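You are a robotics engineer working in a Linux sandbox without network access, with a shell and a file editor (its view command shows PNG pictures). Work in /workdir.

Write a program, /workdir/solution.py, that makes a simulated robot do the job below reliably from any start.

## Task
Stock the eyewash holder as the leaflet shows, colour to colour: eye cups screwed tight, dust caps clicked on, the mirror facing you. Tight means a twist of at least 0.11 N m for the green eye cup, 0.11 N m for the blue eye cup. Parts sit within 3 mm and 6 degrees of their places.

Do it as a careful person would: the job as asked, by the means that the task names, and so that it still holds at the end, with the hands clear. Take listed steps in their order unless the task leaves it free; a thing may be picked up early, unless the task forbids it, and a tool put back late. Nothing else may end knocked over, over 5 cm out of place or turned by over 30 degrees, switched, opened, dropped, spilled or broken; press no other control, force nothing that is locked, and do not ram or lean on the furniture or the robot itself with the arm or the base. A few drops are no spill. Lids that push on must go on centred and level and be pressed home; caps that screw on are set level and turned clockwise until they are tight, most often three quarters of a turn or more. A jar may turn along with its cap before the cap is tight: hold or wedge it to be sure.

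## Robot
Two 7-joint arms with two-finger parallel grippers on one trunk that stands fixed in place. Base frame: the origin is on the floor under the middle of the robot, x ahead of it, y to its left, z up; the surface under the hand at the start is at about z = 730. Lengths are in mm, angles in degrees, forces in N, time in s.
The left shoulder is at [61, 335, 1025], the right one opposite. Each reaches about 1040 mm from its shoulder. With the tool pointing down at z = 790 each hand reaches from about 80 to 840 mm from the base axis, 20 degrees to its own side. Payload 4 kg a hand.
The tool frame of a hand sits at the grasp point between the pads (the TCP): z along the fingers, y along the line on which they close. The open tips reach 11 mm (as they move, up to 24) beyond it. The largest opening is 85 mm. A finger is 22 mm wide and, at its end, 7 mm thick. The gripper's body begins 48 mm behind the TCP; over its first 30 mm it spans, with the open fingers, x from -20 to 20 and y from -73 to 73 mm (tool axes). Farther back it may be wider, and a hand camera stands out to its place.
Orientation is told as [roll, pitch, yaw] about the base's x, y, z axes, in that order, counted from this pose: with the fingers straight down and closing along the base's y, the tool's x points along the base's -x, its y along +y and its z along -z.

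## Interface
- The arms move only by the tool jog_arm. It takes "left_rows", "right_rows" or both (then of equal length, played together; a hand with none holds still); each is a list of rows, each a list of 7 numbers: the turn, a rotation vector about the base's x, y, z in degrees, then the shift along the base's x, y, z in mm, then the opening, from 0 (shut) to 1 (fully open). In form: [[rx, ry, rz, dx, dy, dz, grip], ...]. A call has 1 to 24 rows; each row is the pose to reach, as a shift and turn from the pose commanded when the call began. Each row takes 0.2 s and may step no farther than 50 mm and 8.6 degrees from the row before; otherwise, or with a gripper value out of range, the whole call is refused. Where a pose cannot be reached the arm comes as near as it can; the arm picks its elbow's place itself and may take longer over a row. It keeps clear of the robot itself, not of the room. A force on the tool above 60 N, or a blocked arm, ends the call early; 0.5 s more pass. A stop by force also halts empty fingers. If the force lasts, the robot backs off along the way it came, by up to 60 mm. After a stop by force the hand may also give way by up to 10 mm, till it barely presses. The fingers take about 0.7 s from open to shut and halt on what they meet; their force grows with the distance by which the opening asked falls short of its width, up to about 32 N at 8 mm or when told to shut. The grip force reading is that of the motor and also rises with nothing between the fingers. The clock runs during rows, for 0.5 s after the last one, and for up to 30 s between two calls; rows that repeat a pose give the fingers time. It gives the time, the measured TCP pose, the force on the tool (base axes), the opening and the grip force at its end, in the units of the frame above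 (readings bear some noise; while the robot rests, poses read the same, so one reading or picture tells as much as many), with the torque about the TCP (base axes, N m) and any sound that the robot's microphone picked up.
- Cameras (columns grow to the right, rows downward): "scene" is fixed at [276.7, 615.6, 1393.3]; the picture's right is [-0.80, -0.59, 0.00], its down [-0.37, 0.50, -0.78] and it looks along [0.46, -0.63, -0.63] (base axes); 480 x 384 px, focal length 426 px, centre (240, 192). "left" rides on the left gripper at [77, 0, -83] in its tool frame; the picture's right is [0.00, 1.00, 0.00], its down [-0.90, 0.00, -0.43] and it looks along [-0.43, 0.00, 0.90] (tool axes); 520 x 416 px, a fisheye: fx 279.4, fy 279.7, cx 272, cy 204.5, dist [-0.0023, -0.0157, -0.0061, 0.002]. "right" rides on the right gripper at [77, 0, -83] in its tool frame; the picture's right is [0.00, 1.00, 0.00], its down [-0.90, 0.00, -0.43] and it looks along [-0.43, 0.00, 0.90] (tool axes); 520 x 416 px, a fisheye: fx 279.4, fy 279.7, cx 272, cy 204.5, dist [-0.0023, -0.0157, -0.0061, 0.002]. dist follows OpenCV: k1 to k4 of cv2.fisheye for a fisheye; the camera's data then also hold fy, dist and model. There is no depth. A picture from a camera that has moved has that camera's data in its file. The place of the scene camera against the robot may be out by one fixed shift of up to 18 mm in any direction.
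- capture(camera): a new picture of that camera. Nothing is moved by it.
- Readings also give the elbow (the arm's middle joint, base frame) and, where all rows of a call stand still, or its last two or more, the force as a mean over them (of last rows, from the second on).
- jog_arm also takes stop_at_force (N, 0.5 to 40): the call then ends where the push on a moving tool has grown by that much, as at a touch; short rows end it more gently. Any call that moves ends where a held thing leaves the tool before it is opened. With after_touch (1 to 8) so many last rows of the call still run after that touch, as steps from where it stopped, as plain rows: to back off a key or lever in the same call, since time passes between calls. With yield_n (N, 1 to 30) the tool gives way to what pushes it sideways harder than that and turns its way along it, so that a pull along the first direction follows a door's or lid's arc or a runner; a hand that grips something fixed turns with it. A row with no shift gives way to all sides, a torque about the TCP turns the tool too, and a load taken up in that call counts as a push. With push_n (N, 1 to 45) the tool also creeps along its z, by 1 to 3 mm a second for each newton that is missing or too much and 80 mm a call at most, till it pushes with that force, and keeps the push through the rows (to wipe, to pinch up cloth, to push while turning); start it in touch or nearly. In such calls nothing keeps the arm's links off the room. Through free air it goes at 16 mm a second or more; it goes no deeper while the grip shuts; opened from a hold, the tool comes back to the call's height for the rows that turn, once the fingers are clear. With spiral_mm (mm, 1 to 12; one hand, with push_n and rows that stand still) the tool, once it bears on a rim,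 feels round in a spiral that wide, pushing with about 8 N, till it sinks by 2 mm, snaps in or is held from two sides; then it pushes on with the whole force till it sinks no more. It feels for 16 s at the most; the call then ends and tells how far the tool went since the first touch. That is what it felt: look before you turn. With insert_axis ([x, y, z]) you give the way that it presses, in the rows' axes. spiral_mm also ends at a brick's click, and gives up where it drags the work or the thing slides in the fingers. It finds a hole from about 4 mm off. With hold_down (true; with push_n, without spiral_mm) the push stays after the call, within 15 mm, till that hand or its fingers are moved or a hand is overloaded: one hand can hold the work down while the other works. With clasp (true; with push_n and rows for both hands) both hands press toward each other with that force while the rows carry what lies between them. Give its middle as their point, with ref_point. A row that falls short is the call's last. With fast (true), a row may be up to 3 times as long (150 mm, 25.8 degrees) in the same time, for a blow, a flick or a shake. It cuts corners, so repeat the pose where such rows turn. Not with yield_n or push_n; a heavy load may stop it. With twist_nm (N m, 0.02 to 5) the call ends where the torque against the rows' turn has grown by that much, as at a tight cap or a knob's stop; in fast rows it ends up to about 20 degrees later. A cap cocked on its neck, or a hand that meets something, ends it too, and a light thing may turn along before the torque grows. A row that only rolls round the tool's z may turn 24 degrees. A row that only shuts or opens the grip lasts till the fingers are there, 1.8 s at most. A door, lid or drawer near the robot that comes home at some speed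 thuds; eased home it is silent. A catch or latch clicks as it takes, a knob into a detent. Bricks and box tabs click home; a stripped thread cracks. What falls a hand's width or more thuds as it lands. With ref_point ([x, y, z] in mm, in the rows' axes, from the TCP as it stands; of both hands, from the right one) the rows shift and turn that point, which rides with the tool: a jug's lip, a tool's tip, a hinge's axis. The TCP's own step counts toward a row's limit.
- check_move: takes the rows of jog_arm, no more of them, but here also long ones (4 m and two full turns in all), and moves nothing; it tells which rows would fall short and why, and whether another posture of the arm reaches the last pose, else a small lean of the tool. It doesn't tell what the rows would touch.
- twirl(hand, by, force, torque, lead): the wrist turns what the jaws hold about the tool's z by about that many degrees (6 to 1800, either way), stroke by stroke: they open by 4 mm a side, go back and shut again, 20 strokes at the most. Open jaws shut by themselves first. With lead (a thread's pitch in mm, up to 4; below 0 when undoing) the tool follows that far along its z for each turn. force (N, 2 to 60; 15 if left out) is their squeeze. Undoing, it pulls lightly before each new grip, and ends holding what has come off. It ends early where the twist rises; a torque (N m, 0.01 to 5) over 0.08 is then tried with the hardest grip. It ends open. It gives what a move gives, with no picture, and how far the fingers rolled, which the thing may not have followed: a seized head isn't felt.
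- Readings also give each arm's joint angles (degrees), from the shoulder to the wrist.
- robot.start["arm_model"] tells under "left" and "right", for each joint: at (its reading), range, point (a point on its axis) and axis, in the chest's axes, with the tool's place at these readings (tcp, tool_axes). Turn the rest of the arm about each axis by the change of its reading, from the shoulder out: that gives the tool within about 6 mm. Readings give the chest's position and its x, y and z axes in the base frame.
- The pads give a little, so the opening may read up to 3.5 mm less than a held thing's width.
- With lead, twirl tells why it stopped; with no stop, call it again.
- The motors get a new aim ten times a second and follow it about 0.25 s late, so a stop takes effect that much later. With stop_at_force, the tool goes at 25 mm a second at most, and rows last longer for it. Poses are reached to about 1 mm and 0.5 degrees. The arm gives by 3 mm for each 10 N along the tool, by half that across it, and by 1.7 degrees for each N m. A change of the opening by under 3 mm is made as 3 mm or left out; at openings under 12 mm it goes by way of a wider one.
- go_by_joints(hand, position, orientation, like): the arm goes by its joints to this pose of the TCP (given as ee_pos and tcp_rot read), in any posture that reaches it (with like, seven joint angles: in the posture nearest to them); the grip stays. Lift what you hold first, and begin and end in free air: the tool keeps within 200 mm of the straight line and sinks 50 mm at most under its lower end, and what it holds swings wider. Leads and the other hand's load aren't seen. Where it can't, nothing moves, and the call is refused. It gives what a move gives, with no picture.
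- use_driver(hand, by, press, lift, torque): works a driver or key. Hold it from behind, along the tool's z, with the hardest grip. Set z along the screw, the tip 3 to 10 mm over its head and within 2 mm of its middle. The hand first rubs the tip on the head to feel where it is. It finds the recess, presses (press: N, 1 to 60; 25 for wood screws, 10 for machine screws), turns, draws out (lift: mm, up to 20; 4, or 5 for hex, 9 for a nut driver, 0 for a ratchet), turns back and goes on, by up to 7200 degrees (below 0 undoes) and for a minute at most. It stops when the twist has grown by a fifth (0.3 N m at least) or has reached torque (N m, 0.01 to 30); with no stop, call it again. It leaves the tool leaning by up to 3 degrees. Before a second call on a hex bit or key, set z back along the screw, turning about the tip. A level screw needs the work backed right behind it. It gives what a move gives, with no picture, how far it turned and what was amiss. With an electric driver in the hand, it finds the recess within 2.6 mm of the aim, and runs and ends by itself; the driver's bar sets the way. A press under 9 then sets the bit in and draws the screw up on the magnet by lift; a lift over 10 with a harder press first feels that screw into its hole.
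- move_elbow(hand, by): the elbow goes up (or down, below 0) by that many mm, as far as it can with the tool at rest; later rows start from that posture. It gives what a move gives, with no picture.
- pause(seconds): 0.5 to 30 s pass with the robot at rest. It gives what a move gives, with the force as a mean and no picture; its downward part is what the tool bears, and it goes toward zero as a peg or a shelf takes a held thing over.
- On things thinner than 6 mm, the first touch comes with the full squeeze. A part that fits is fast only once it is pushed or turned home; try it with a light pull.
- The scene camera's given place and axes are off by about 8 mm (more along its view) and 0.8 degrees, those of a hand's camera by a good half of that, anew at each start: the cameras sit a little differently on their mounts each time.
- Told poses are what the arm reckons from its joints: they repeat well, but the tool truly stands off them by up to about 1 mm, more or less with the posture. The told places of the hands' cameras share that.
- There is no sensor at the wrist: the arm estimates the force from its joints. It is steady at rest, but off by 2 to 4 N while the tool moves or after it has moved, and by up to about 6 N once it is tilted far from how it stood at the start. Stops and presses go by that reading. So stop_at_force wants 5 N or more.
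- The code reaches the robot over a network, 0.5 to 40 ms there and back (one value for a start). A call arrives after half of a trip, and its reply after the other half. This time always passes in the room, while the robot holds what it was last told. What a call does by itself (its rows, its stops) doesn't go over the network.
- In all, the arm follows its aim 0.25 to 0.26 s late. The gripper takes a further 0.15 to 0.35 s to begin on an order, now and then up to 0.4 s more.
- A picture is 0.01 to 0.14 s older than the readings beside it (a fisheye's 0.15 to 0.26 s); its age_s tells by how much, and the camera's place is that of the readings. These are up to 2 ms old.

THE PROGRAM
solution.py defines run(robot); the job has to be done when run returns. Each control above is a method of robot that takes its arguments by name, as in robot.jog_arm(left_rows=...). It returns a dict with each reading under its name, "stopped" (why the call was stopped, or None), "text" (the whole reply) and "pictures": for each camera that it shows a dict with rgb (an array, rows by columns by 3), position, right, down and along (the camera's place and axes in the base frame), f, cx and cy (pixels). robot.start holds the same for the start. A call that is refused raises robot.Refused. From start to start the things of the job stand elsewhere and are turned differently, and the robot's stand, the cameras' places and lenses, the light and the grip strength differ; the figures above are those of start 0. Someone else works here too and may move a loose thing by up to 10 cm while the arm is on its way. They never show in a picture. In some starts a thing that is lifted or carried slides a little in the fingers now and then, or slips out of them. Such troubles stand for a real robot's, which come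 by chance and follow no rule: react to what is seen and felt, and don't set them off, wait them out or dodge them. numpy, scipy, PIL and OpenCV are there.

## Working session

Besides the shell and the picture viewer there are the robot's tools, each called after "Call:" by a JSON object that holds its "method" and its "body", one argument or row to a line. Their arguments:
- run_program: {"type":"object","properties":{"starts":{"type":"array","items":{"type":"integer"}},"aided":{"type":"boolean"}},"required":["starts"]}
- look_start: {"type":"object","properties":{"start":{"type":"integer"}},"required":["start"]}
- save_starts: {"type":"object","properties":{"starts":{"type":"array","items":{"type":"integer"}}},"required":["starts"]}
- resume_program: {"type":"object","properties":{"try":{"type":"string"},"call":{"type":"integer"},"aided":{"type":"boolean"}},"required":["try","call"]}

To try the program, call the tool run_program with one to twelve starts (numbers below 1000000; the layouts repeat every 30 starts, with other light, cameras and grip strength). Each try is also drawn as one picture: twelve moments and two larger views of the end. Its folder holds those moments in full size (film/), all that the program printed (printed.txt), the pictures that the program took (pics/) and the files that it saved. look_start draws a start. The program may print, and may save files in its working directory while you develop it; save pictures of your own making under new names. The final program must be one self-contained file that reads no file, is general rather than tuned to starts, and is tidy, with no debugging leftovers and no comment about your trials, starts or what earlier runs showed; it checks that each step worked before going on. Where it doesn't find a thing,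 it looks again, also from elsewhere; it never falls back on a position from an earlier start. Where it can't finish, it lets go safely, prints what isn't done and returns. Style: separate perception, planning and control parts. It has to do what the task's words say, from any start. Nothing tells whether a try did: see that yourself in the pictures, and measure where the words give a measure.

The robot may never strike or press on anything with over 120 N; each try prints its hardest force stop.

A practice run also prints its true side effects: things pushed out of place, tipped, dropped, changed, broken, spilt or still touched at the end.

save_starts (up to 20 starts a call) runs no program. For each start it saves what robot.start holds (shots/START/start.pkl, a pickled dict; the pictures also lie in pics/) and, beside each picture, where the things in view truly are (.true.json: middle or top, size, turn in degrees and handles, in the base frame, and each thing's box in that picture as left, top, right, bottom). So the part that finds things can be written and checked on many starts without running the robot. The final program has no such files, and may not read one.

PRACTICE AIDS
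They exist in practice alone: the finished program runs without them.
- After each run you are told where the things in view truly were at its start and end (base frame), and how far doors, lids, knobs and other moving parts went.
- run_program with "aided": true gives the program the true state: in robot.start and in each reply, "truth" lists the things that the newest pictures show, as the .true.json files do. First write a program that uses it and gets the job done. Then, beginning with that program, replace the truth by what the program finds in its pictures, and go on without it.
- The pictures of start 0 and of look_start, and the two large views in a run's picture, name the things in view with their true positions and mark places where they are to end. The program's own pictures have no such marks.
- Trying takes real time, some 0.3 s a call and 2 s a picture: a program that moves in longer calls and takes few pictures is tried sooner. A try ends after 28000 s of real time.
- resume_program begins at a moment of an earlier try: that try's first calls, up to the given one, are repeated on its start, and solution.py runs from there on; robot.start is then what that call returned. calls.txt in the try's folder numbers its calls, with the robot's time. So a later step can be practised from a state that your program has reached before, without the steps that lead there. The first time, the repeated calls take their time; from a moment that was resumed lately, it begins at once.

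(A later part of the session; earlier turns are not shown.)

```bash
cd /workdir; cat > tmp/vis0.py <<'E'
import numpy as np, cv2, pickle
from scipy.spatial.transform import Rotation as Rot
from scipy.optimize import least_squares
from scipy.ndimage import map_coordinates
class V:
    def __init__(s,f,mount=np.zeros(6)):
        p=pickle.load(open(f,'rb'));s.p=p;s.rgb=p['rgb'].astype(np.float32);s.name=f
        s.C0=np.array(p['position']);R=np.c_[p['right'],p['down'],p['along']];u,_,v=np.linalg.svd(R);s.R0=u@v
        s.m=mount
    def pose(s,m=None):
        m=s.m if m is None else m
        return s.C0+s.R0@m[:3], s.R0@Rot.from_rotvec(m[3:],degrees=True).as_matrix()
    def proj(s,P,m=None):
        C,R=s.pose(m);X=(P-C)@R;r=np.hypot(X[...,0],X[...,1])+1e-9;t=np.arctan2(r,X[...,2]);k=s.p['dist'];t2=t*t
        d=t*(1+t2*(k[0]+t2*(k[1]+t2*(k[2]+t2*k[3]))))/r
        return np.stack([s.p['f']*d*X[...,0]+s.p['cx'],s.p['fy']*d*X[...,1]+s.p['cy']],-1)
    def ray(s,uv):
        uv=np.array(uv,float);x=(uv[...,0]-s.p['cx'])/s.p['f'];y=(uv[...,1]-s.p['cy'])/s.p['fy'];d=np.hypot(x,y)+1e-9;t=d.copy();k=s.p['dist']
        for _ in range(8):
            t2=t*t;t=d/(1+t2*(k[0]+t2*(k[1]+t2*(k[2]+t2*k[3]))))
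        C,R=s.pose();return np.stack([np.sin(t)*x/d,np.sin(t)*y/d,np.cos(t)],-1)@R.T
    def plane(s,o,u,v,nu,nv):
        I,J=np.meshgrid(np.arange(nu),np.arange(nv));P=np.array(o)+I[...,None]*np.array(u)+J[...,None]*np.array(v)
        uv=s.proj(P).astype(np.float32);return cv2.remap(s.rgb,uv[...,0],uv[...,1],cv2.INTER_CUBIC)
def edges(ch,uv,n,w,sign=-1):
    t=np.arange(-w-1,w+1.01,0.25);Q=uv[:,None]+t[None,:,None]*n[:,None]
    pr=map_coordinates(ch,[Q[...,1],Q[...,0]],order=3,mode='nearest',prefilter=False)
    g=(pr[:,4:]-pr[:,:-4]);g=np.abs(g) if sign==0 else g*sign;tt=t[2:-2]
    i=np.clip(g[:,1:-1].argmax(1)+1,1,len(tt)-2);k=np.arange(len(uv));a,b,c=g[k,i-1],g[k,i],g[k,i+1]
    off=tt[i]+0.25*np.clip((a-c)/(2*(a-2*b+c)-1e-9),-1,1)
    return off,b*((i>1)&(i<len(tt)-2))
E
cat > tmp/cal0.py <<'E'
import sys;sys.path.insert(0,'tmp')
from vis0 import *
D='runs/008_start259/'
vs=[V(D+'l%d.pkl'%i) for i in range(14)]+[V(D+'r%d.pkl'%i) for i in range(25,30)]
hand=[0]*14+[1]*5
for v in vs:
    h='left' if '/l' in v.name else 'right';L=v.p['last']
    R=Rot.from_euler('xyz',L[h+'_tcp_rot'],degrees=True).as_matrix()@np.diag([-1,1,-1.]);Lr=v.p['readings']
    print(v.name,(R.T@(v.C0-L[h+'_ee_pos'])).round(1),L[h+'_ee_pos'],Lr.get(h+'_ee_pos'),L[h+'_tcp_rot'])
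ims=[]
for v in [vs[i] for i in (0,1,6,9,11,14)]:
    ims.append(np.clip(v.plane([670,150,760],[0,-.4,0],[-.4,0,0],800,400),0,255))
cv2.imwrite('tmp/a.png',(255*(np.vstack([np.hstack(ims[i:i+2]) for i in (0,2,4)])/255)**.7)[:,:,::-1].astype(np.uint8))
E
python tmp/cal0.py
```

```text
runs/008_start259/l0.pkl [ 76.2   0.6 -83.2] [620.2, 0.1, 949.4] None [-0.2, 0.1, 0.2]
runs/008_start259/l1.pkl [ 76.5   0.6 -82.9] [619.9, 0.3, 879.9] None [0.1, -0.2, 0.2]
runs/008_start259/l2.pkl [ 76.2   0.6 -81.7] [620.1, 100.1, 880.8] None [0.0, -0.3, 0.2]
runs/008_start259/l3.pkl [ 76.    1.4 -83.9] [619.7, -80.3, 878.9] None [0.2, 0.0, 0.2]
runs/008_start259/l4.pkl [ 76.    0.6 -82.6] [519.9, -0.0, 880.3] None [0.2, -25.2, -0.1]
runs/008_start259/l5.pkl [ 76.3   1.2 -82.7] [500.0, -0.6, 860.2] None [0.0, -39.8, -0.1]
runs/008_start259/l6.pkl [ 76.2   0.9 -82.5] [589.9, -0.2, 899.8] None [-0.1, 0.0, 89.8]
runs/008_start259/l7.pkl [ 76.9   0.7 -82.6] [589.5, 100.4, 900.0] None [-0.2, 0.0, 89.7]
runs/008_start259/l8.pkl [ 75.5   0.2 -82.6] [599.4, -60.9, 880.1] None [0.0, -0.1, 89.8]
runs/008_start259/l9.pkl [ 76.1   1.1 -82.6] [590.3, 0.1, 900.2] None [0.1, 0.2, 179.8]
runs/008_start259/l10.pkl [ 76.4   0.8 -82.8] [559.9, 0.2, 899.7] None [0.1, 0.2, 179.7]
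runs/008_start259/l11.pkl [ 76.7   0.7 -82.4] [630.0, -0.2, 880.1] None [-0.1, -0.2, -90.0]
runs/008_start259/l12.pkl [ 75.6   0.8 -82.6] [634.9, 100.5, 880.2] None [-0.1, -0.3, -90.0]
runs/008_start259/l13.pkl [ 76.8   0.8 -82.6] [589.8, 59.7, 950.1] None [0.0, -0.1, -90.0]
runs/008_start259/r25.pkl [ 77.   -0.3 -83.8] [619.9, -0.2, 899.7] None [0.1, 0.1, -0.2]
runs/008_start259/r26.pkl [ 76.7   0.2 -83.6] [589.9, -0.0, 900.0] None [0.0, -0.2, -90.1]
runs/008_start259/r27.pkl [ 76.3  -0.3 -83. ] [590.4, -0.4, 900.1] None [-0.2, -0.1, -179.9]
runs/008_start259/r28.pkl [ 76.5  -0.4 -83.4] [590.3, 0.2, 899.8] None [-0.1, -0.2, 90.1]
runs/008_start259/r29.pkl [ 76.6  -0.4 -83. ] [519.7, -0.1, 880.4] None [0.2, -25.0, 0.0]
```

View /workdir/tmp/a.png

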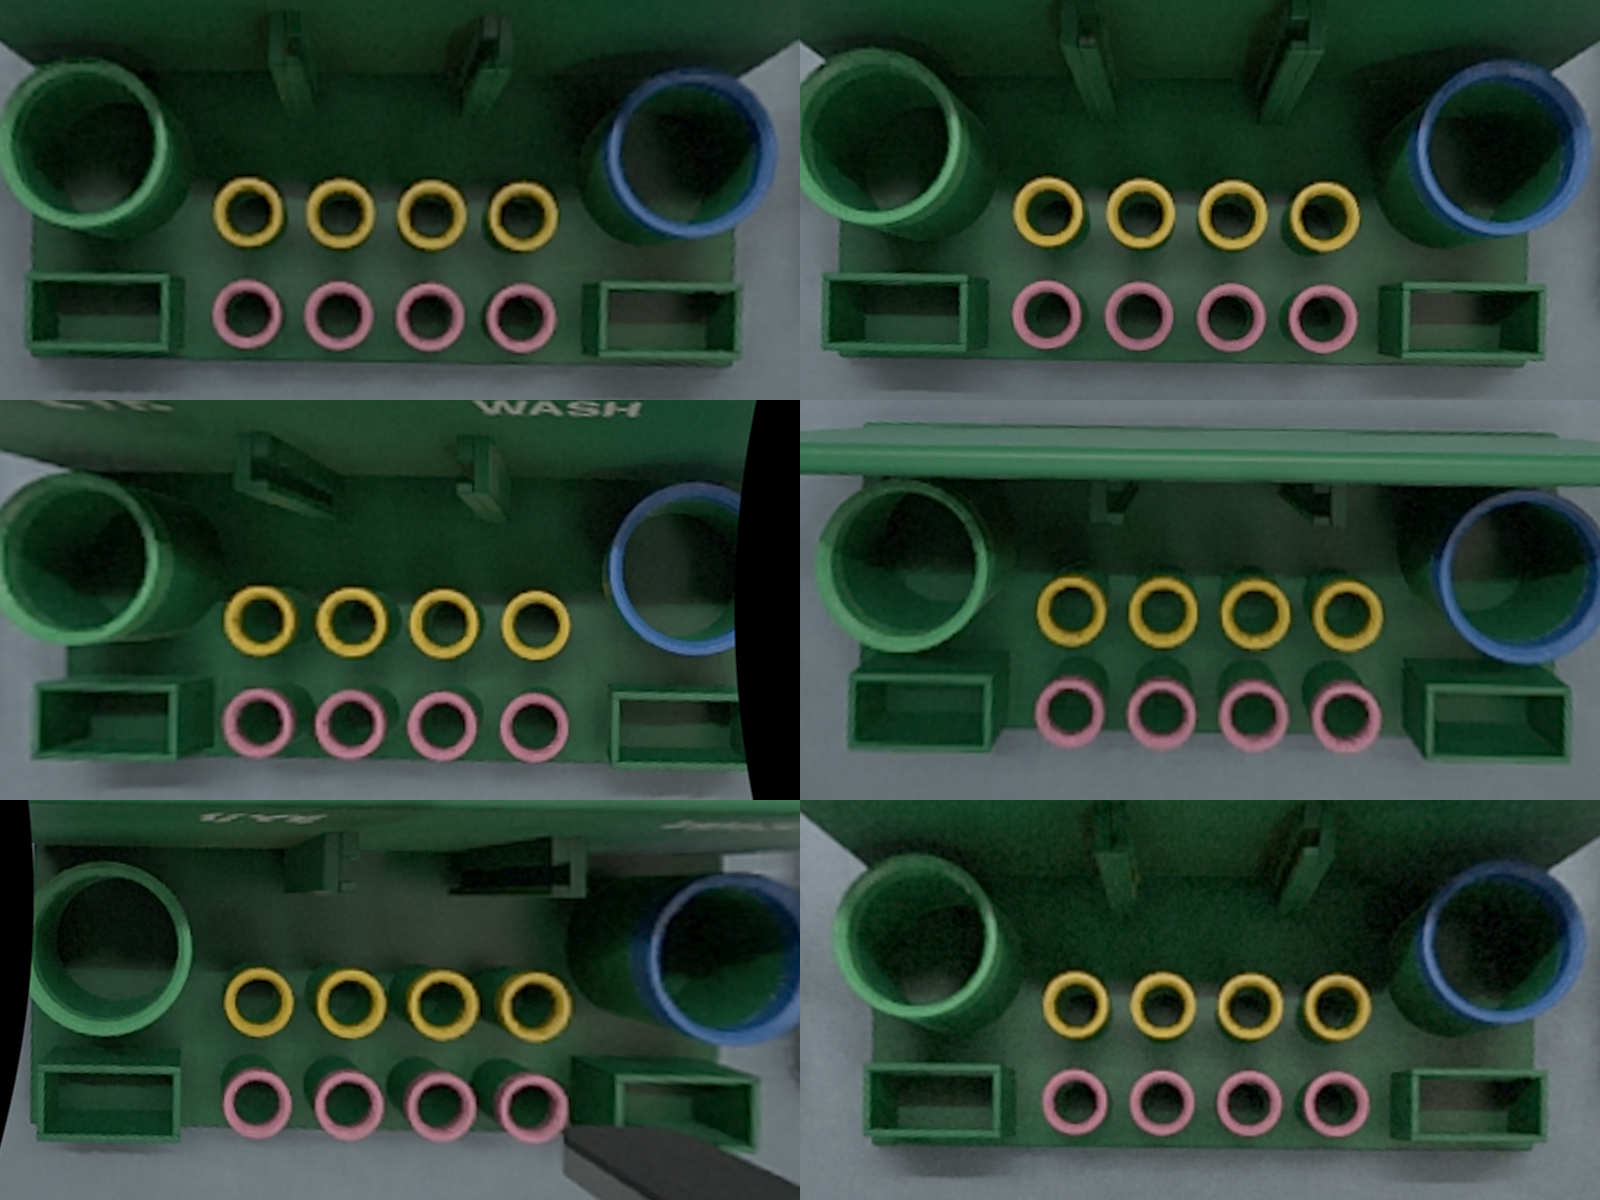

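```bash
cd /workdir; cat > tmp/cal1.py <<'E'
import sys;sys.path.insert(0,'tmp')
from vis0 import *
np.set_printoptions(suppress=True,precision=2,linewidth=200)
D='runs/008_start259/'
vs=[V(D+'l%d.pkl'%i) for i in range(14)]+[V(D+'r%d.pkl'%i) for i in range(25,30)]
hand=[0]*14+[1]*5
th=np.linspace(0,2*np.pi,32,endpoint=False)
names='x y yaw pitch rowgap z1 z0 ro ri'.split()
def geom(g):
    a=np.radians(g[2]);X=np.array([np.cos(a),np.sin(a),0]);Y=np.array([-np.sin(a),np.cos(a),0])
    return [np.array([g[0],g[1],0])+X*g[3]*(i-1.5)-Y*g[4]*j for j in(0,1) for i in range(4)]
def pts(g,C):
    out=[];nr=[]
    for c in geom(g):
        d=np.c_[np.cos(th),np.sin(th),0*th]
        f=(d[:,:2]@(C-c)[:2]-g[7])>0
        out.append(c+d*g[7]+np.outer(np.where(f,g[6],g[5]),[0,0,1]));nr.append(d)
        f=(d[:,:2]@(C-c)[:2]-g[8])>0
        out.append(c+d*g[8]+np.outer(np.where(f,g[5],g[6]),[0,0,1]));nr.append(-d)
    return np.vstack(out),np.vstack(nr)
g=np.array([584,-9,-91,36,40,760,757,13.5,10.]);M=np.zeros((2,6))
use=np.ones(16*32,bool)
for w in (9,6,4,2.5,2,2):
    obs=[]
    for v,h in zip(vs,hand):
        v.m=M[h];C=v.pose()[0];P,N=pts(g,C);uv=v.proj(P);T=np.cross([0,0,1],N);t=v.proj(P+T*.1)-uv;n=np.c_[t[:,1],-t[:,0]];n/=np.linalg.norm(n,axis=1)[:,None]
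        n*=np.sign(((v.proj(P+N*.1)-uv)*n).sum(1))[:,None]
        off,s=edges(v.rgb[...,0],uv,n,w)
        inner=np.tile(np.repeat([False,True],32),8);far=inner&(P[:,2]<g[5]-.1)
        ok=(s>15)&(uv>5).all(1)&(uv<[515,410]).all(1)&~far
        obs.append((ok,uv+n*off[:,None],n,C))
    def res(x,sep=False):
        r=[]
        for v,h,(ok,q,n,C) in zip(vs,hand,obs):
            r.append(((v.proj(pts(x[:9],C)[0],x[9+6*h:15+6*h])-q)*n).sum(1)[ok])
        return r if sep else np.concatenate(r)
    s=least_squares(res,np.r_[g,M.ravel()],loss='soft_l1',f_scale=0.3);g=s.x[:9];M=s.x[9:].reshape(2,6)
    print(w,dict(zip(names,g.round(2).tolist())),M,np.median(np.abs(s.fun)))
print([round(float(np.median(np.abs(r))),2) for r in res(s.x,True)])
# per view offset
for k,(v,h,(ok,q,n,C)) in enumerate(zip(vs,hand,obs)):
    P=pts(g,C)[0]
    f=least_squares(lambda x:((v.proj(P+x,M[h])-q)*n).sum(1)[ok],np.zeros(3),loss='soft_l1',f_scale=0.3)
    print(k,ok.sum(),f.x,np.median(np.abs(f.fun)).round(2))
np.save('tmp/M259.npy',M)
E
python tmp/cal1.py
```

```text
9 {'x': 585.18, 'y': -8.96, 'yaw': -90.51, 'pitch': 35.97, 'rowgap': 39.98, 'z1': 760.03, 'z0': 760.48, 'ro': 12.92, 'ri': 9.09} [[-2.91  0.09  5.05  0.19 -0.26 -0.6 ]
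 [ 1.27 -1.12 -7.48  0.07  0.65 -0.18]] 0.4070931346742499
6 {'x': 585.17, 'y': -8.86, 'yaw': -90.53, 'pitch': 35.93, 'rowgap': 39.91, 'z1': 760.41, 'z0': 760.07, 'ro': 13.21, 'ri': 9.28} [[-2.98  0.41  4.84  0.2  -0.26 -0.49]
 [ 4.39  0.75 -7.32  0.42 -0.06 -0.15]] 0.2786607225219837
4 {'x': 585.16, 'y': -8.87, 'yaw': -90.5, 'pitch': 35.93, 'rowgap': 39.92, 'z1': 760.15, 'z0': 760.51, 'ro': 13.29, 'ri': 9.58} [[-2.9  -0.02  5.23  0.14 -0.28 -0.52]
 [ 4.21  0.56 -6.95  0.43 -0.01 -0.17]] 0.22300838885471136
2.5 {'x': 585.17, 'y': -8.86, 'yaw': -90.53, 'pitch': 35.93, 'rowgap': 39.91, 'z1': 760.4, 'z0': 760.05, 'ro': 13.21, 'ri': 9.29} [[-2.98  0.4   4.86  0.2  -0.26 -0.49]
 [ 4.36  0.74 -7.3   0.42 -0.05 -0.14]] 0.2789684561954605
2 {'x': 585.16, 'y': -8.87, 'yaw': -90.5, 'pitch': 35.93, 'rowgap': 39.92, 'z1': 760.15, 'z0': 760.51, 'ro': 13.29, 'ri': 9.58} [[-2.9  -0.02  5.23  0.14 -0.28 -0.52]
 [ 4.21  0.56 -6.95  0.43 -0.01 -0.17]] 0.2229905020953111
2 {'x': 585.17, 'y': -8.86, 'yaw': -90.53, 'pitch': 35.93, 'rowgap': 39.91, 'z1': 760.4, 'z0': 760.05, 'ro': 13.21, 'ri': 9.29} [[-2.98  0.4   4.86  0.2  -0.26 -0.49]
 [ 4.36  0.74 -7.3   0.42 -0.05 -0.14]] 0.27898125311921174
[0.14, 0.19, 0.3, 0.27, 0.69, 0.61, 0.27, 0.18, 0.33, 0.28, 0.25, 0.27, 0.31, 0.21, 0.24, 0.29, 0.4, 0.27, 0.37]
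0 512 [ 0.05 -0.16  0.38] 0.11
1 512 [-0.    0.14  0.19] 0.15
2 512 [0.1  0.33 0.38] 0.25
3 512 [-0.08  0.28  0.14] 0.21
4 512 [-0.68 -0.72  0.75] 0.44
5 512 [-0.94 -0.47  0.72] 0.5
6 512 [ 0.29 -0.08 -0.01] 0.19
7 368 [-0.04  0.13 -0.4 ] 0.12
8 512 [ 0.27 -0.14  0.2 ] 0.27
9 511 [ 0.09 -0.19  0.25] 0.23
10 512 [ 0.12 -0.16 -0.  ] 0.2
11 512 [0.18 0.24 0.14] 0.27
12 468 [0.23 0.07 0.34] 0.28
13 512 [0.23 0.5  0.63] 0.17
14 512 [-0.25 -0.02 -0.49] 0.16
15 512 [-0.39 -0.32 -1.02] 0.21
16 512 [-1.12  0.07 -1.18] 0.21
17 512 [-0.29  0.45 -1.22] 0.19
18 512 [ 0.25  0.1  -0.43] 0.38
```

```bash
cd /workdir; sed -i 's/far=inner&(P\[:,2\]<g\[5\]-.1)/far=inner\&(((C-P)[:,:2]*N[:,:2]).sum(1)>0)/' tmp/cal1.py; python tmp/cal1.py | cut -c1-200 | tail -28; cat > tmp/o.py <<'E'
import sys;sys.path.insert(0,'tmp')
from vis0 import *
D='runs/008_start259/';M=np.load('tmp/M259.npy')
def L(i): return V(D+'l%d.pkl'%i,M[0])
def Rr(i): return V(D+'r%d.pkl'%i,M[1])
def frame(x,y,yaw):
    a=np.radians(yaw);return np.array([x,y,730.]),np.array([np.cos(a),np.sin(a),0]),np.array([-np.sin(a),np.cos(a),0]),np.array([0,0,1.])
def ortho(v,F,ax,level,u0,u1,v0,v1,s=8,gam=.55,grid=10,gain=1):
    O,X,Y,Z=F
    U,W,N={'z':(X,Y,Z),'y':(X,Z,Y),'x':(Y,Z,X)}[ax]
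    im=np.clip(gain*v.plane(O+N*level+U*u0+W*v1,U/s,-W/s,int((u1-u0)*s),int((v1-v0)*s)),0,255)
    im=np.ascontiguousarray((255*(im/255)**gam).astype(np.uint8)[:,:,::-1])
    for u in range(-300,300,grid):
        for w in range(-300,300,grid):
            if u0<=u<=u1 and v0<=w<=v1:
                cv2.drawMarker(im,(int((u-u0)*s),int((v1-w)*s)),(0,0,255),cv2.MARKER_CROSS,5)
        if u0<=u<=u1: cv2.putText(im,str(u),(int((u-u0)*s)-8,im.shape[0]-3),0,.4,(0,255,255))
        if v0<=u<=v1: cv2.putText(im,str(u),(0,int((v1-u)*s)+4),0,.4,(0,255,255))
    cv2.putText(im,v.name[-7:-4]+' %s=%g'%(ax,level),(30,14),0,.5,(255,255,255))
    return im
def save(ims,cols,f='tmp/a.png'):
    H=max(i.shape[0] for i in ims);W=max(i.shape[1] for i in ims)
    ims=[np.pad(i,((0,H-i.shape[0]+4),(0,W-i.shape[1]+4),(0,0))) for i in ims]
    while len(ims)%cols: ims.append(ims[0]*0)
    cv2.imwrite(f,np.vstack([np.hstack(ims[i:i+cols]) for i in range(0,len(ims),cols)]))
HF=frame(590.2,-8.9,-90.52)
E
python - <<'E'
import sys;sys.path.insert(0,'/workdir/tmp')
import os;os.chdir('/workdir')
from o import *
save([ortho(L(i),HF,'z',70,-55,55,25,72,gain=1.5) for i in (1,6,7,11,13,8)]+[ortho(L(i),HF,'y',38,-55,55,20,80,gain=1.5) for i in (4,5)],2)
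E
```

```text
4 {'x': 585.16, 'y': -8.87, 'yaw': -90.5, 'pitch': 35.93, 'rowgap': 39.92, 'z1': 760.15, 'z0': 760.5, 'ro': 13.29, 'ri': 9.58} [[-2.89 -0.03  5.24  0.14 -0.28 -0.52]
 [ 4.2   0.55 -6.95  0.43 -0.01 -0.17]] 0.2232942072422116
2.5 {'x': 585.16, 'y': -8.87, 'yaw': -90.5, 'pitch': 35.93, 'rowgap': 39.92, 'z1': 760.15, 'z0': 760.5, 'ro': 13.29, 'ri': 9.58} [[-2.89 -0.03  5.24  0.14 -0.28 -0.52]
 [ 4.2   0.55 -6.95  0.43 -0.01 -0.17]] 0.2231512253879762
2 {'x': 585.16, 'y': -8.87, 'yaw': -90.5, 'pitch': 35.93, 'rowgap': 39.92, 'z1': 760.15, 'z0': 760.5, 'ro': 13.29, 'ri': 9.58} [[-2.89 -0.03  5.24  0.14 -0.28 -0.52]
 [ 4.2   0.55 -6.95  0.43 -0.01 -0.17]] 0.22315339720547772
2 {'x': 585.16, 'y': -8.87, 'yaw': -90.5, 'pitch': 35.93, 'rowgap': 39.92, 'z1': 760.15, 'z0': 760.5, 'ro': 13.29, 'ri': 9.58} [[-2.89 -0.03  5.24  0.14 -0.28 -0.52]
 [ 4.2   0.55 -6.95  0.43 -0.01 -0.17]] 0.22315192570095507
[0.16, 0.17, 0.2, 0.31, 0.55, 0.42, 0.25, 0.14, 0.2, 0.17, 0.18, 0.18, 0.17, 0.16, 0.23, 0.28, 0.39, 0.23, 0.23]
0 360 [ 0.09 -0.19  0.31] 0.1
1 360 [0.01 0.14 0.29] 0.13
2 376 [0.11 0.29 0.35] 0.14
3 372 [-0.1   0.38 -0.05] 0.12
4 379 [-0.54 -0.7   0.57] 0.21
5 381 [-0.93 -0.45  0.79] 0.22
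6 367 [ 0.28 -0.   -0.15] 0.15
7 256 [-0.02  0.09 -0.25] 0.12
8 380 [ 0.22 -0.09  0.1 ] 0.15
9 377 [ 0.08 -0.19  0.26] 0.12
10 373 [ 0.1  -0.16 -0.01] 0.12
11 377 [0.17 0.25 0.18] 0.14
12 348 [0.29 0.25 0.44] 0.14
13 377 [0.19 0.46 0.6 ] 0.13
14 355 [-0.28 -0.04 -0.23] 0.12
15 374 [-0.44 -0.41 -1.34] 0.13
16 377 [-1.12  0.07 -1.18] 0.13
17 368 [-0.3   0.5  -1.28] 0.14
18 377 [ 0.24  0.13 -0.46] 0.18
```

View /workdir/tmp/a.png

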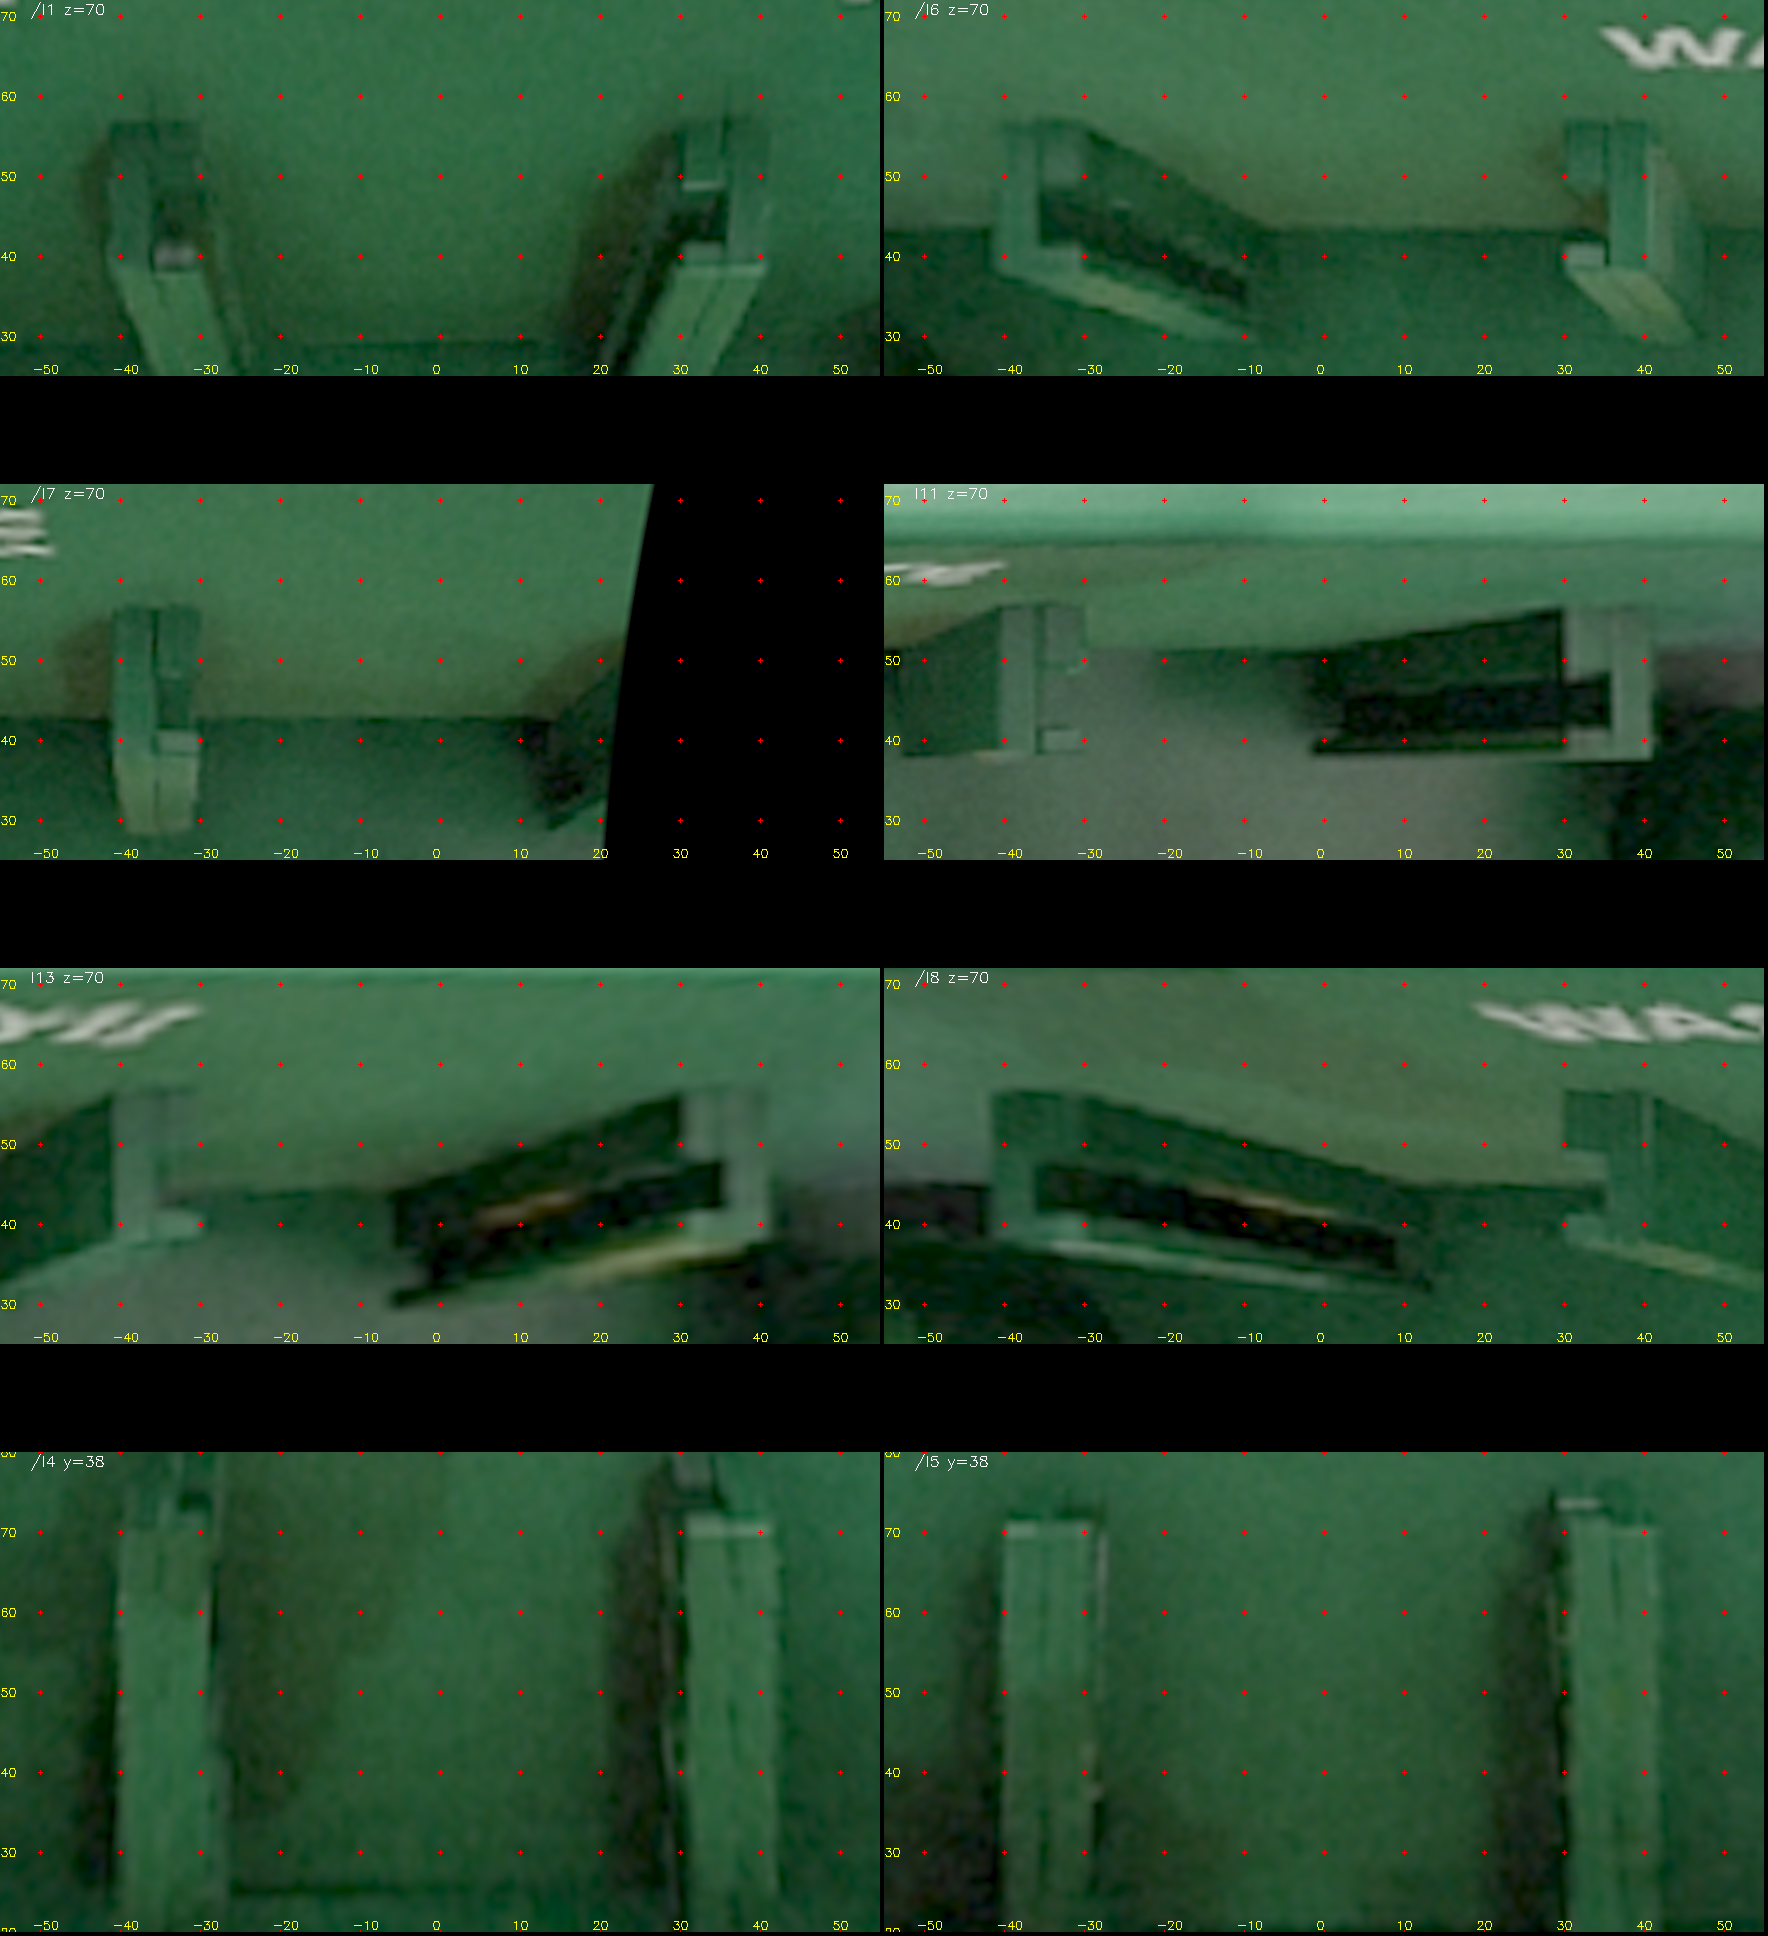

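```bash
cd /workdir; python - <<'E'
import sys;sys.path.insert(0,'/workdir/tmp')
from o import *
ims=[ortho(L(i),HF,'z',30,-155,-35,-70,15,s=7,gain=1.3) for i in (2,7,12)]+[ortho(L(i),HF,'z',46,-155,-35,-20,70,s=7,gain=1.3) for i in (2,7,12)]
save([ims[i] for i in (0,3,1,4,2,5)],2)
E
```

```text
(no output)
```

View /workdir/tmp/a.png

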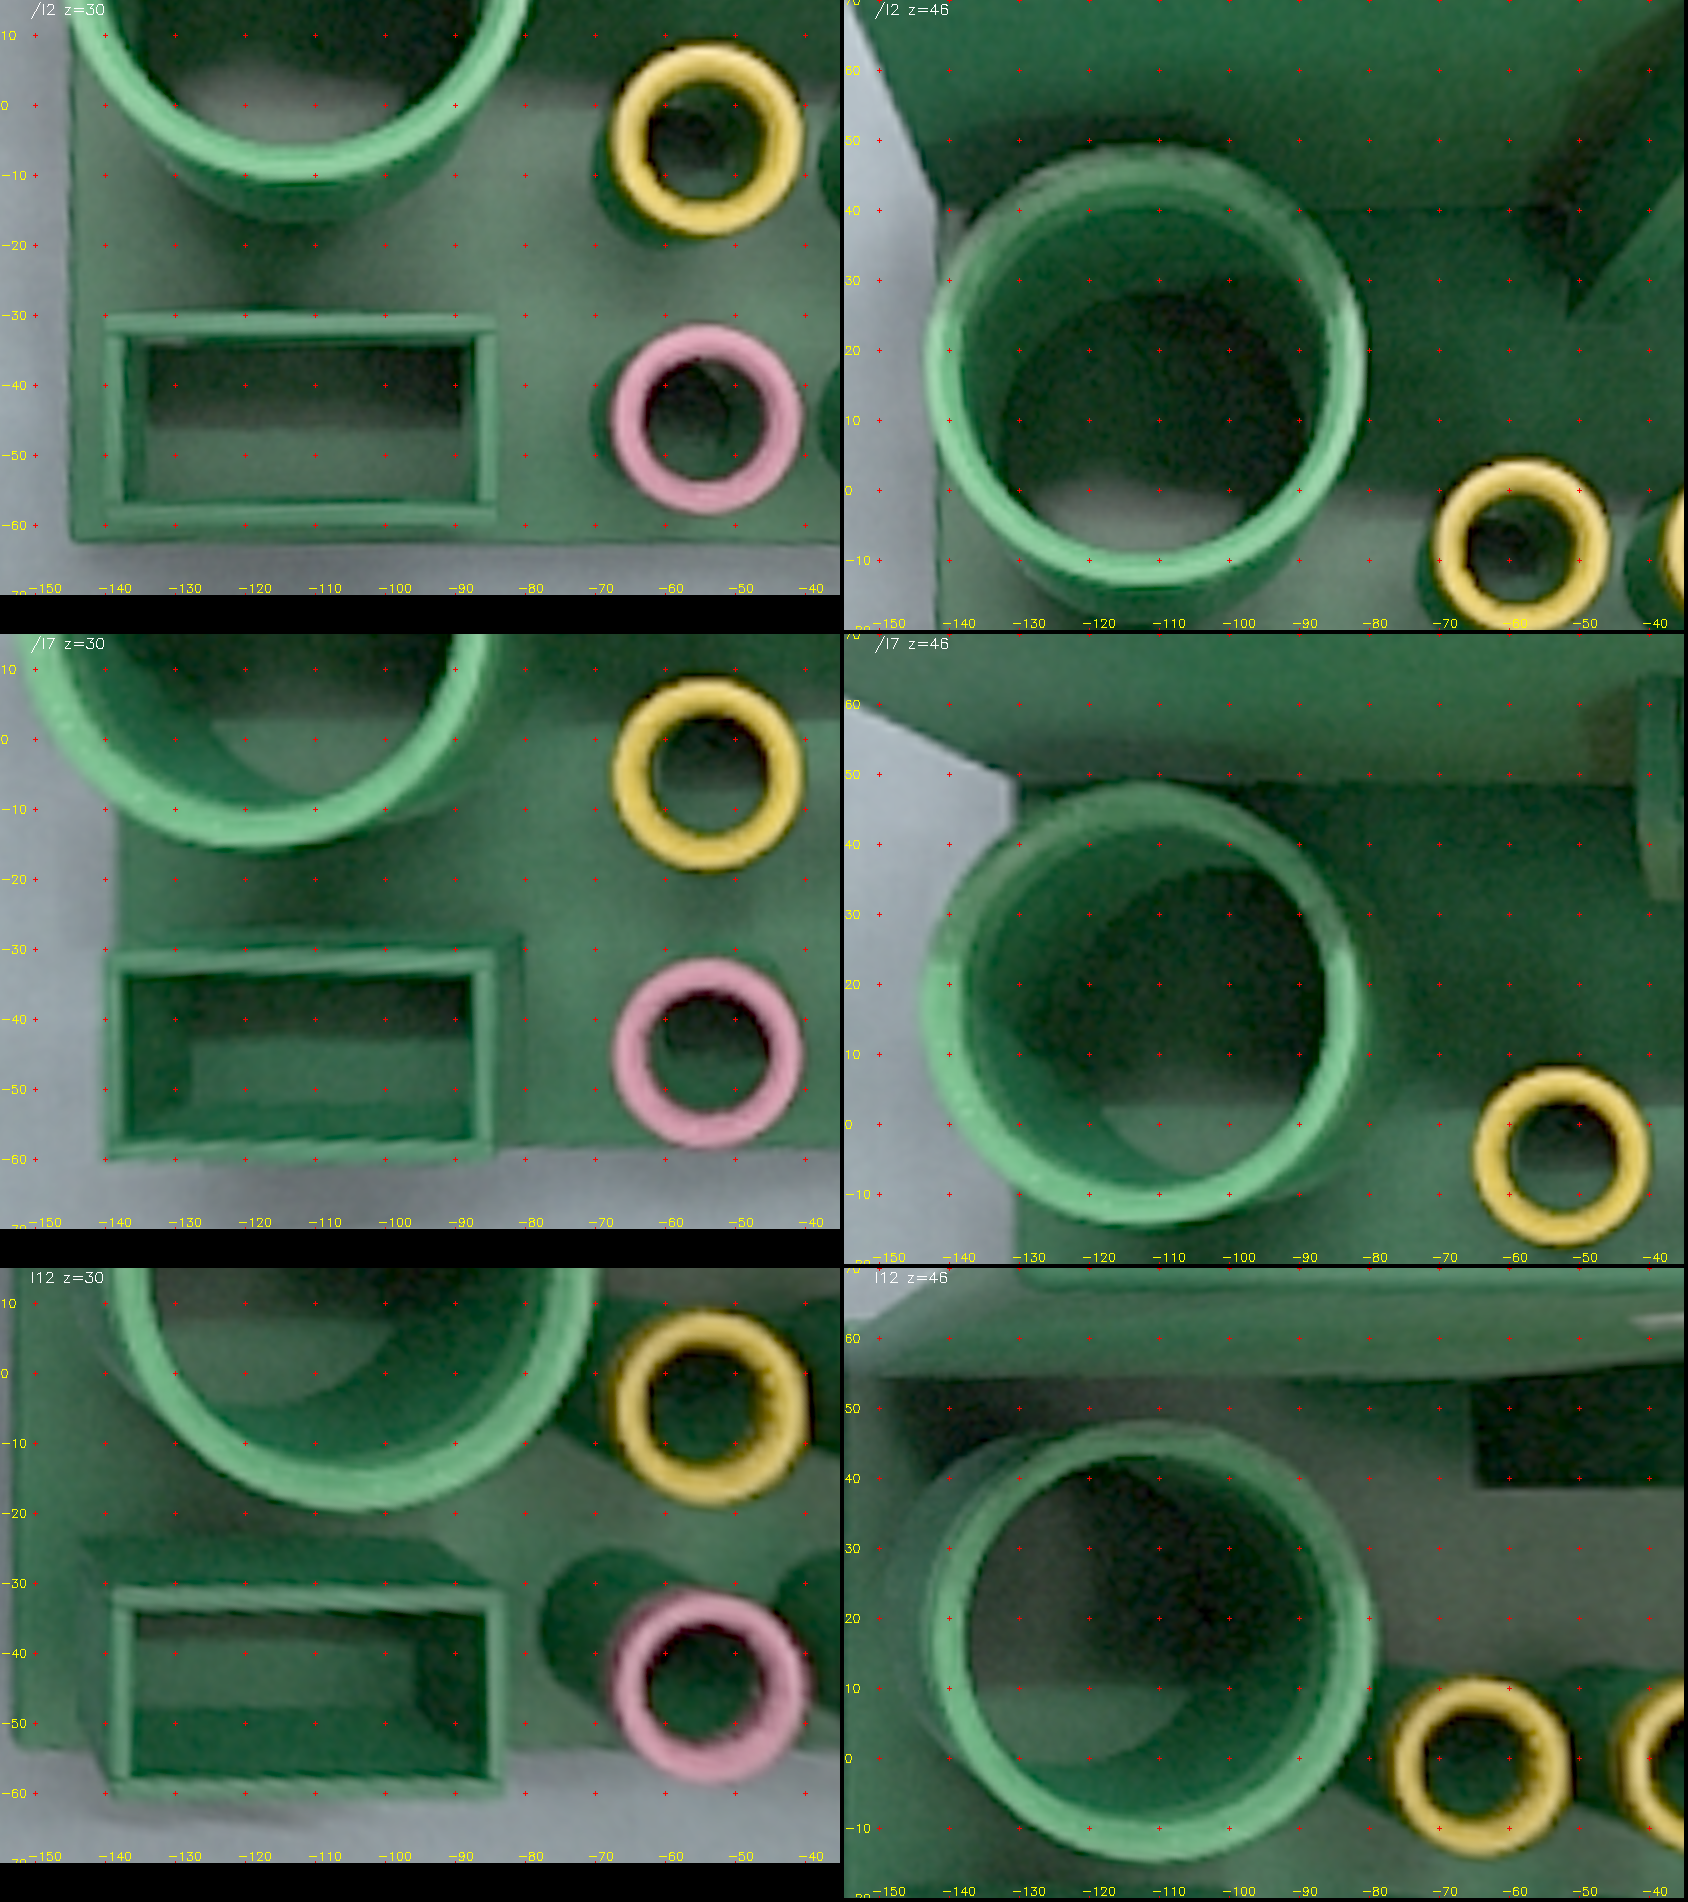

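```bash
cd /workdir; grep shot runs/008_start259/printed.txt | sed -n 15,26p; python - <<'E'
import sys;sys.path.insert(0,'/workdir/tmp')
from o import *
def side(v,x,y,*a,**k):
    C=v.pose()[0];yaw=np.degrees(np.arctan2(y-C[1],x-C[0]))-90
    print(C.round(0))
    return ortho(v,frame(x,y,yaw),'y',0,*a,**k)
save([side(L(23),845,168,-35,35,-5,140,s=6),side(L(21),655,234,-30,30,-5,60,s=9),side(L(21),581,234,-30,30,-5,60,s=9),side(L(21),570,300,-25,25,-5,95,s=9)],4)
E
```

```text
shot 14 left [590, 60, 950] 90 0
shot 15 left [690, 340, 940] 0 0
shot 16 left [760, 340, 900] 0 0
shot 17 left [700, 340, 900] 0 -25
shot 18 left [720, 340, 900] 90 0
shot 19 left [660, 300, 900] 180 0
shot 20 left [620, 300, 900] 0 0
shot 21 left [620, 240, 880] 0 -10
shot 22 left [780, 170, 900] 0 -35
shot 23 left [760, 170, 860] 0 -50
shot 24 left [450, 400, 1000] 0 0
shot 25 right [620, 0, 900] 0 0
[652. 168. 853.]
[534. 238. 944.]
[534. 238. 944.]
[534. 238. 944.]
```

View /workdir/tmp/a.png

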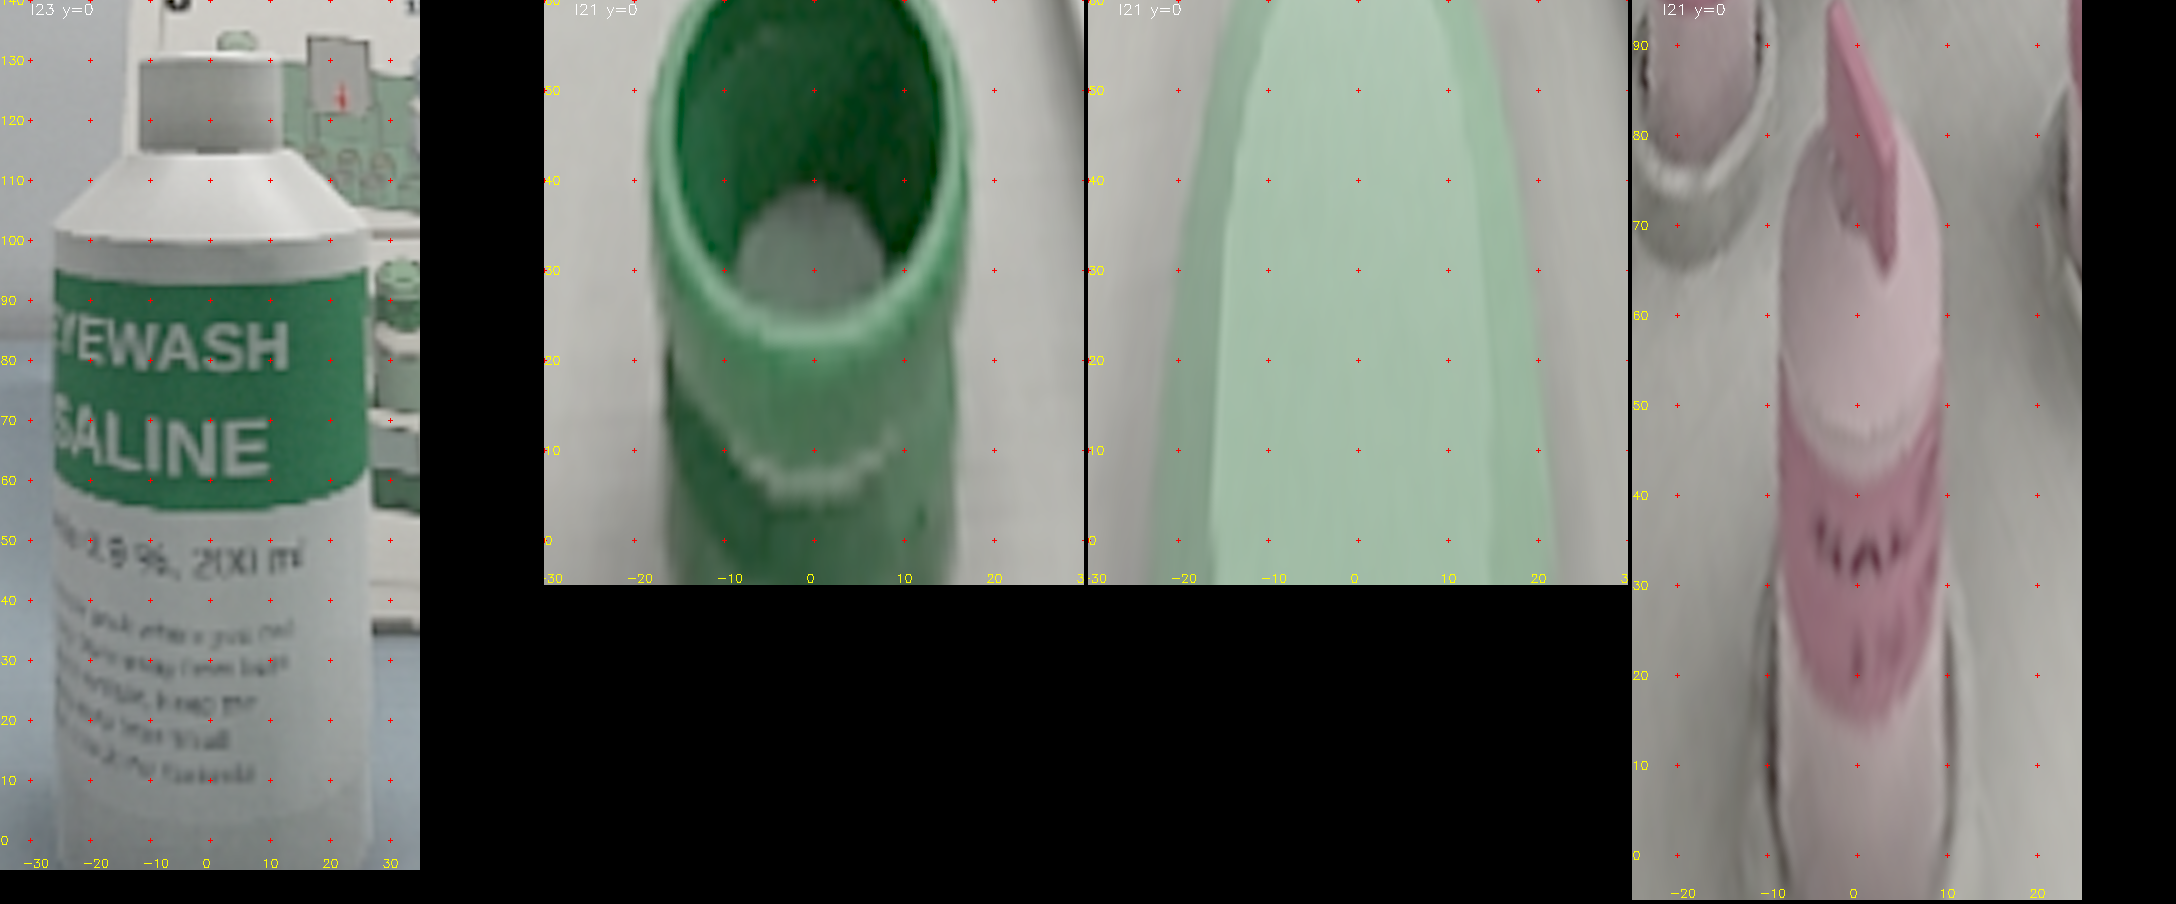

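```bash
cd /workdir; python - <<'E'
import sys;sys.path.insert(0,'/workdir/tmp')
from o import *
def side(v,x,y,*a,**k):
    C=v.pose()[0];yaw=np.degrees(np.arctan2(y-C[1],x-C[0]))-90
    return ortho(v,frame(x,y,yaw),'y',0,*a,**k)
v=Rr(33);print(v.pose()[0])
ims=[side(v,662,-239,-30,30,-5,60,s=8),side(v,588,-240,-30,30,-5,60,s=8),side(v,586,-307,-25,25,-5,95,s=7)]
ims+=[ortho(L(17),frame(676,334,-87),'y',-11,-35,35,-5,80,s=7),ortho(L(17),frame(732,342,-87),'y',-3,-45,45,-5,130,s=5),ortho(L(16),frame(732,342,-87),'z',122,-45,45,-80,20,s=5),ortho(L(18),frame(732,342,-87),'z',122,-45,45,-80,20,s=5),ortho(L(16),frame(676,334,-87),'z',66,-45,45,-40,60,s=5)]
save(ims,4)
E
```

```text
[ 400.69452268 -256.50341674  796.94620361]
```

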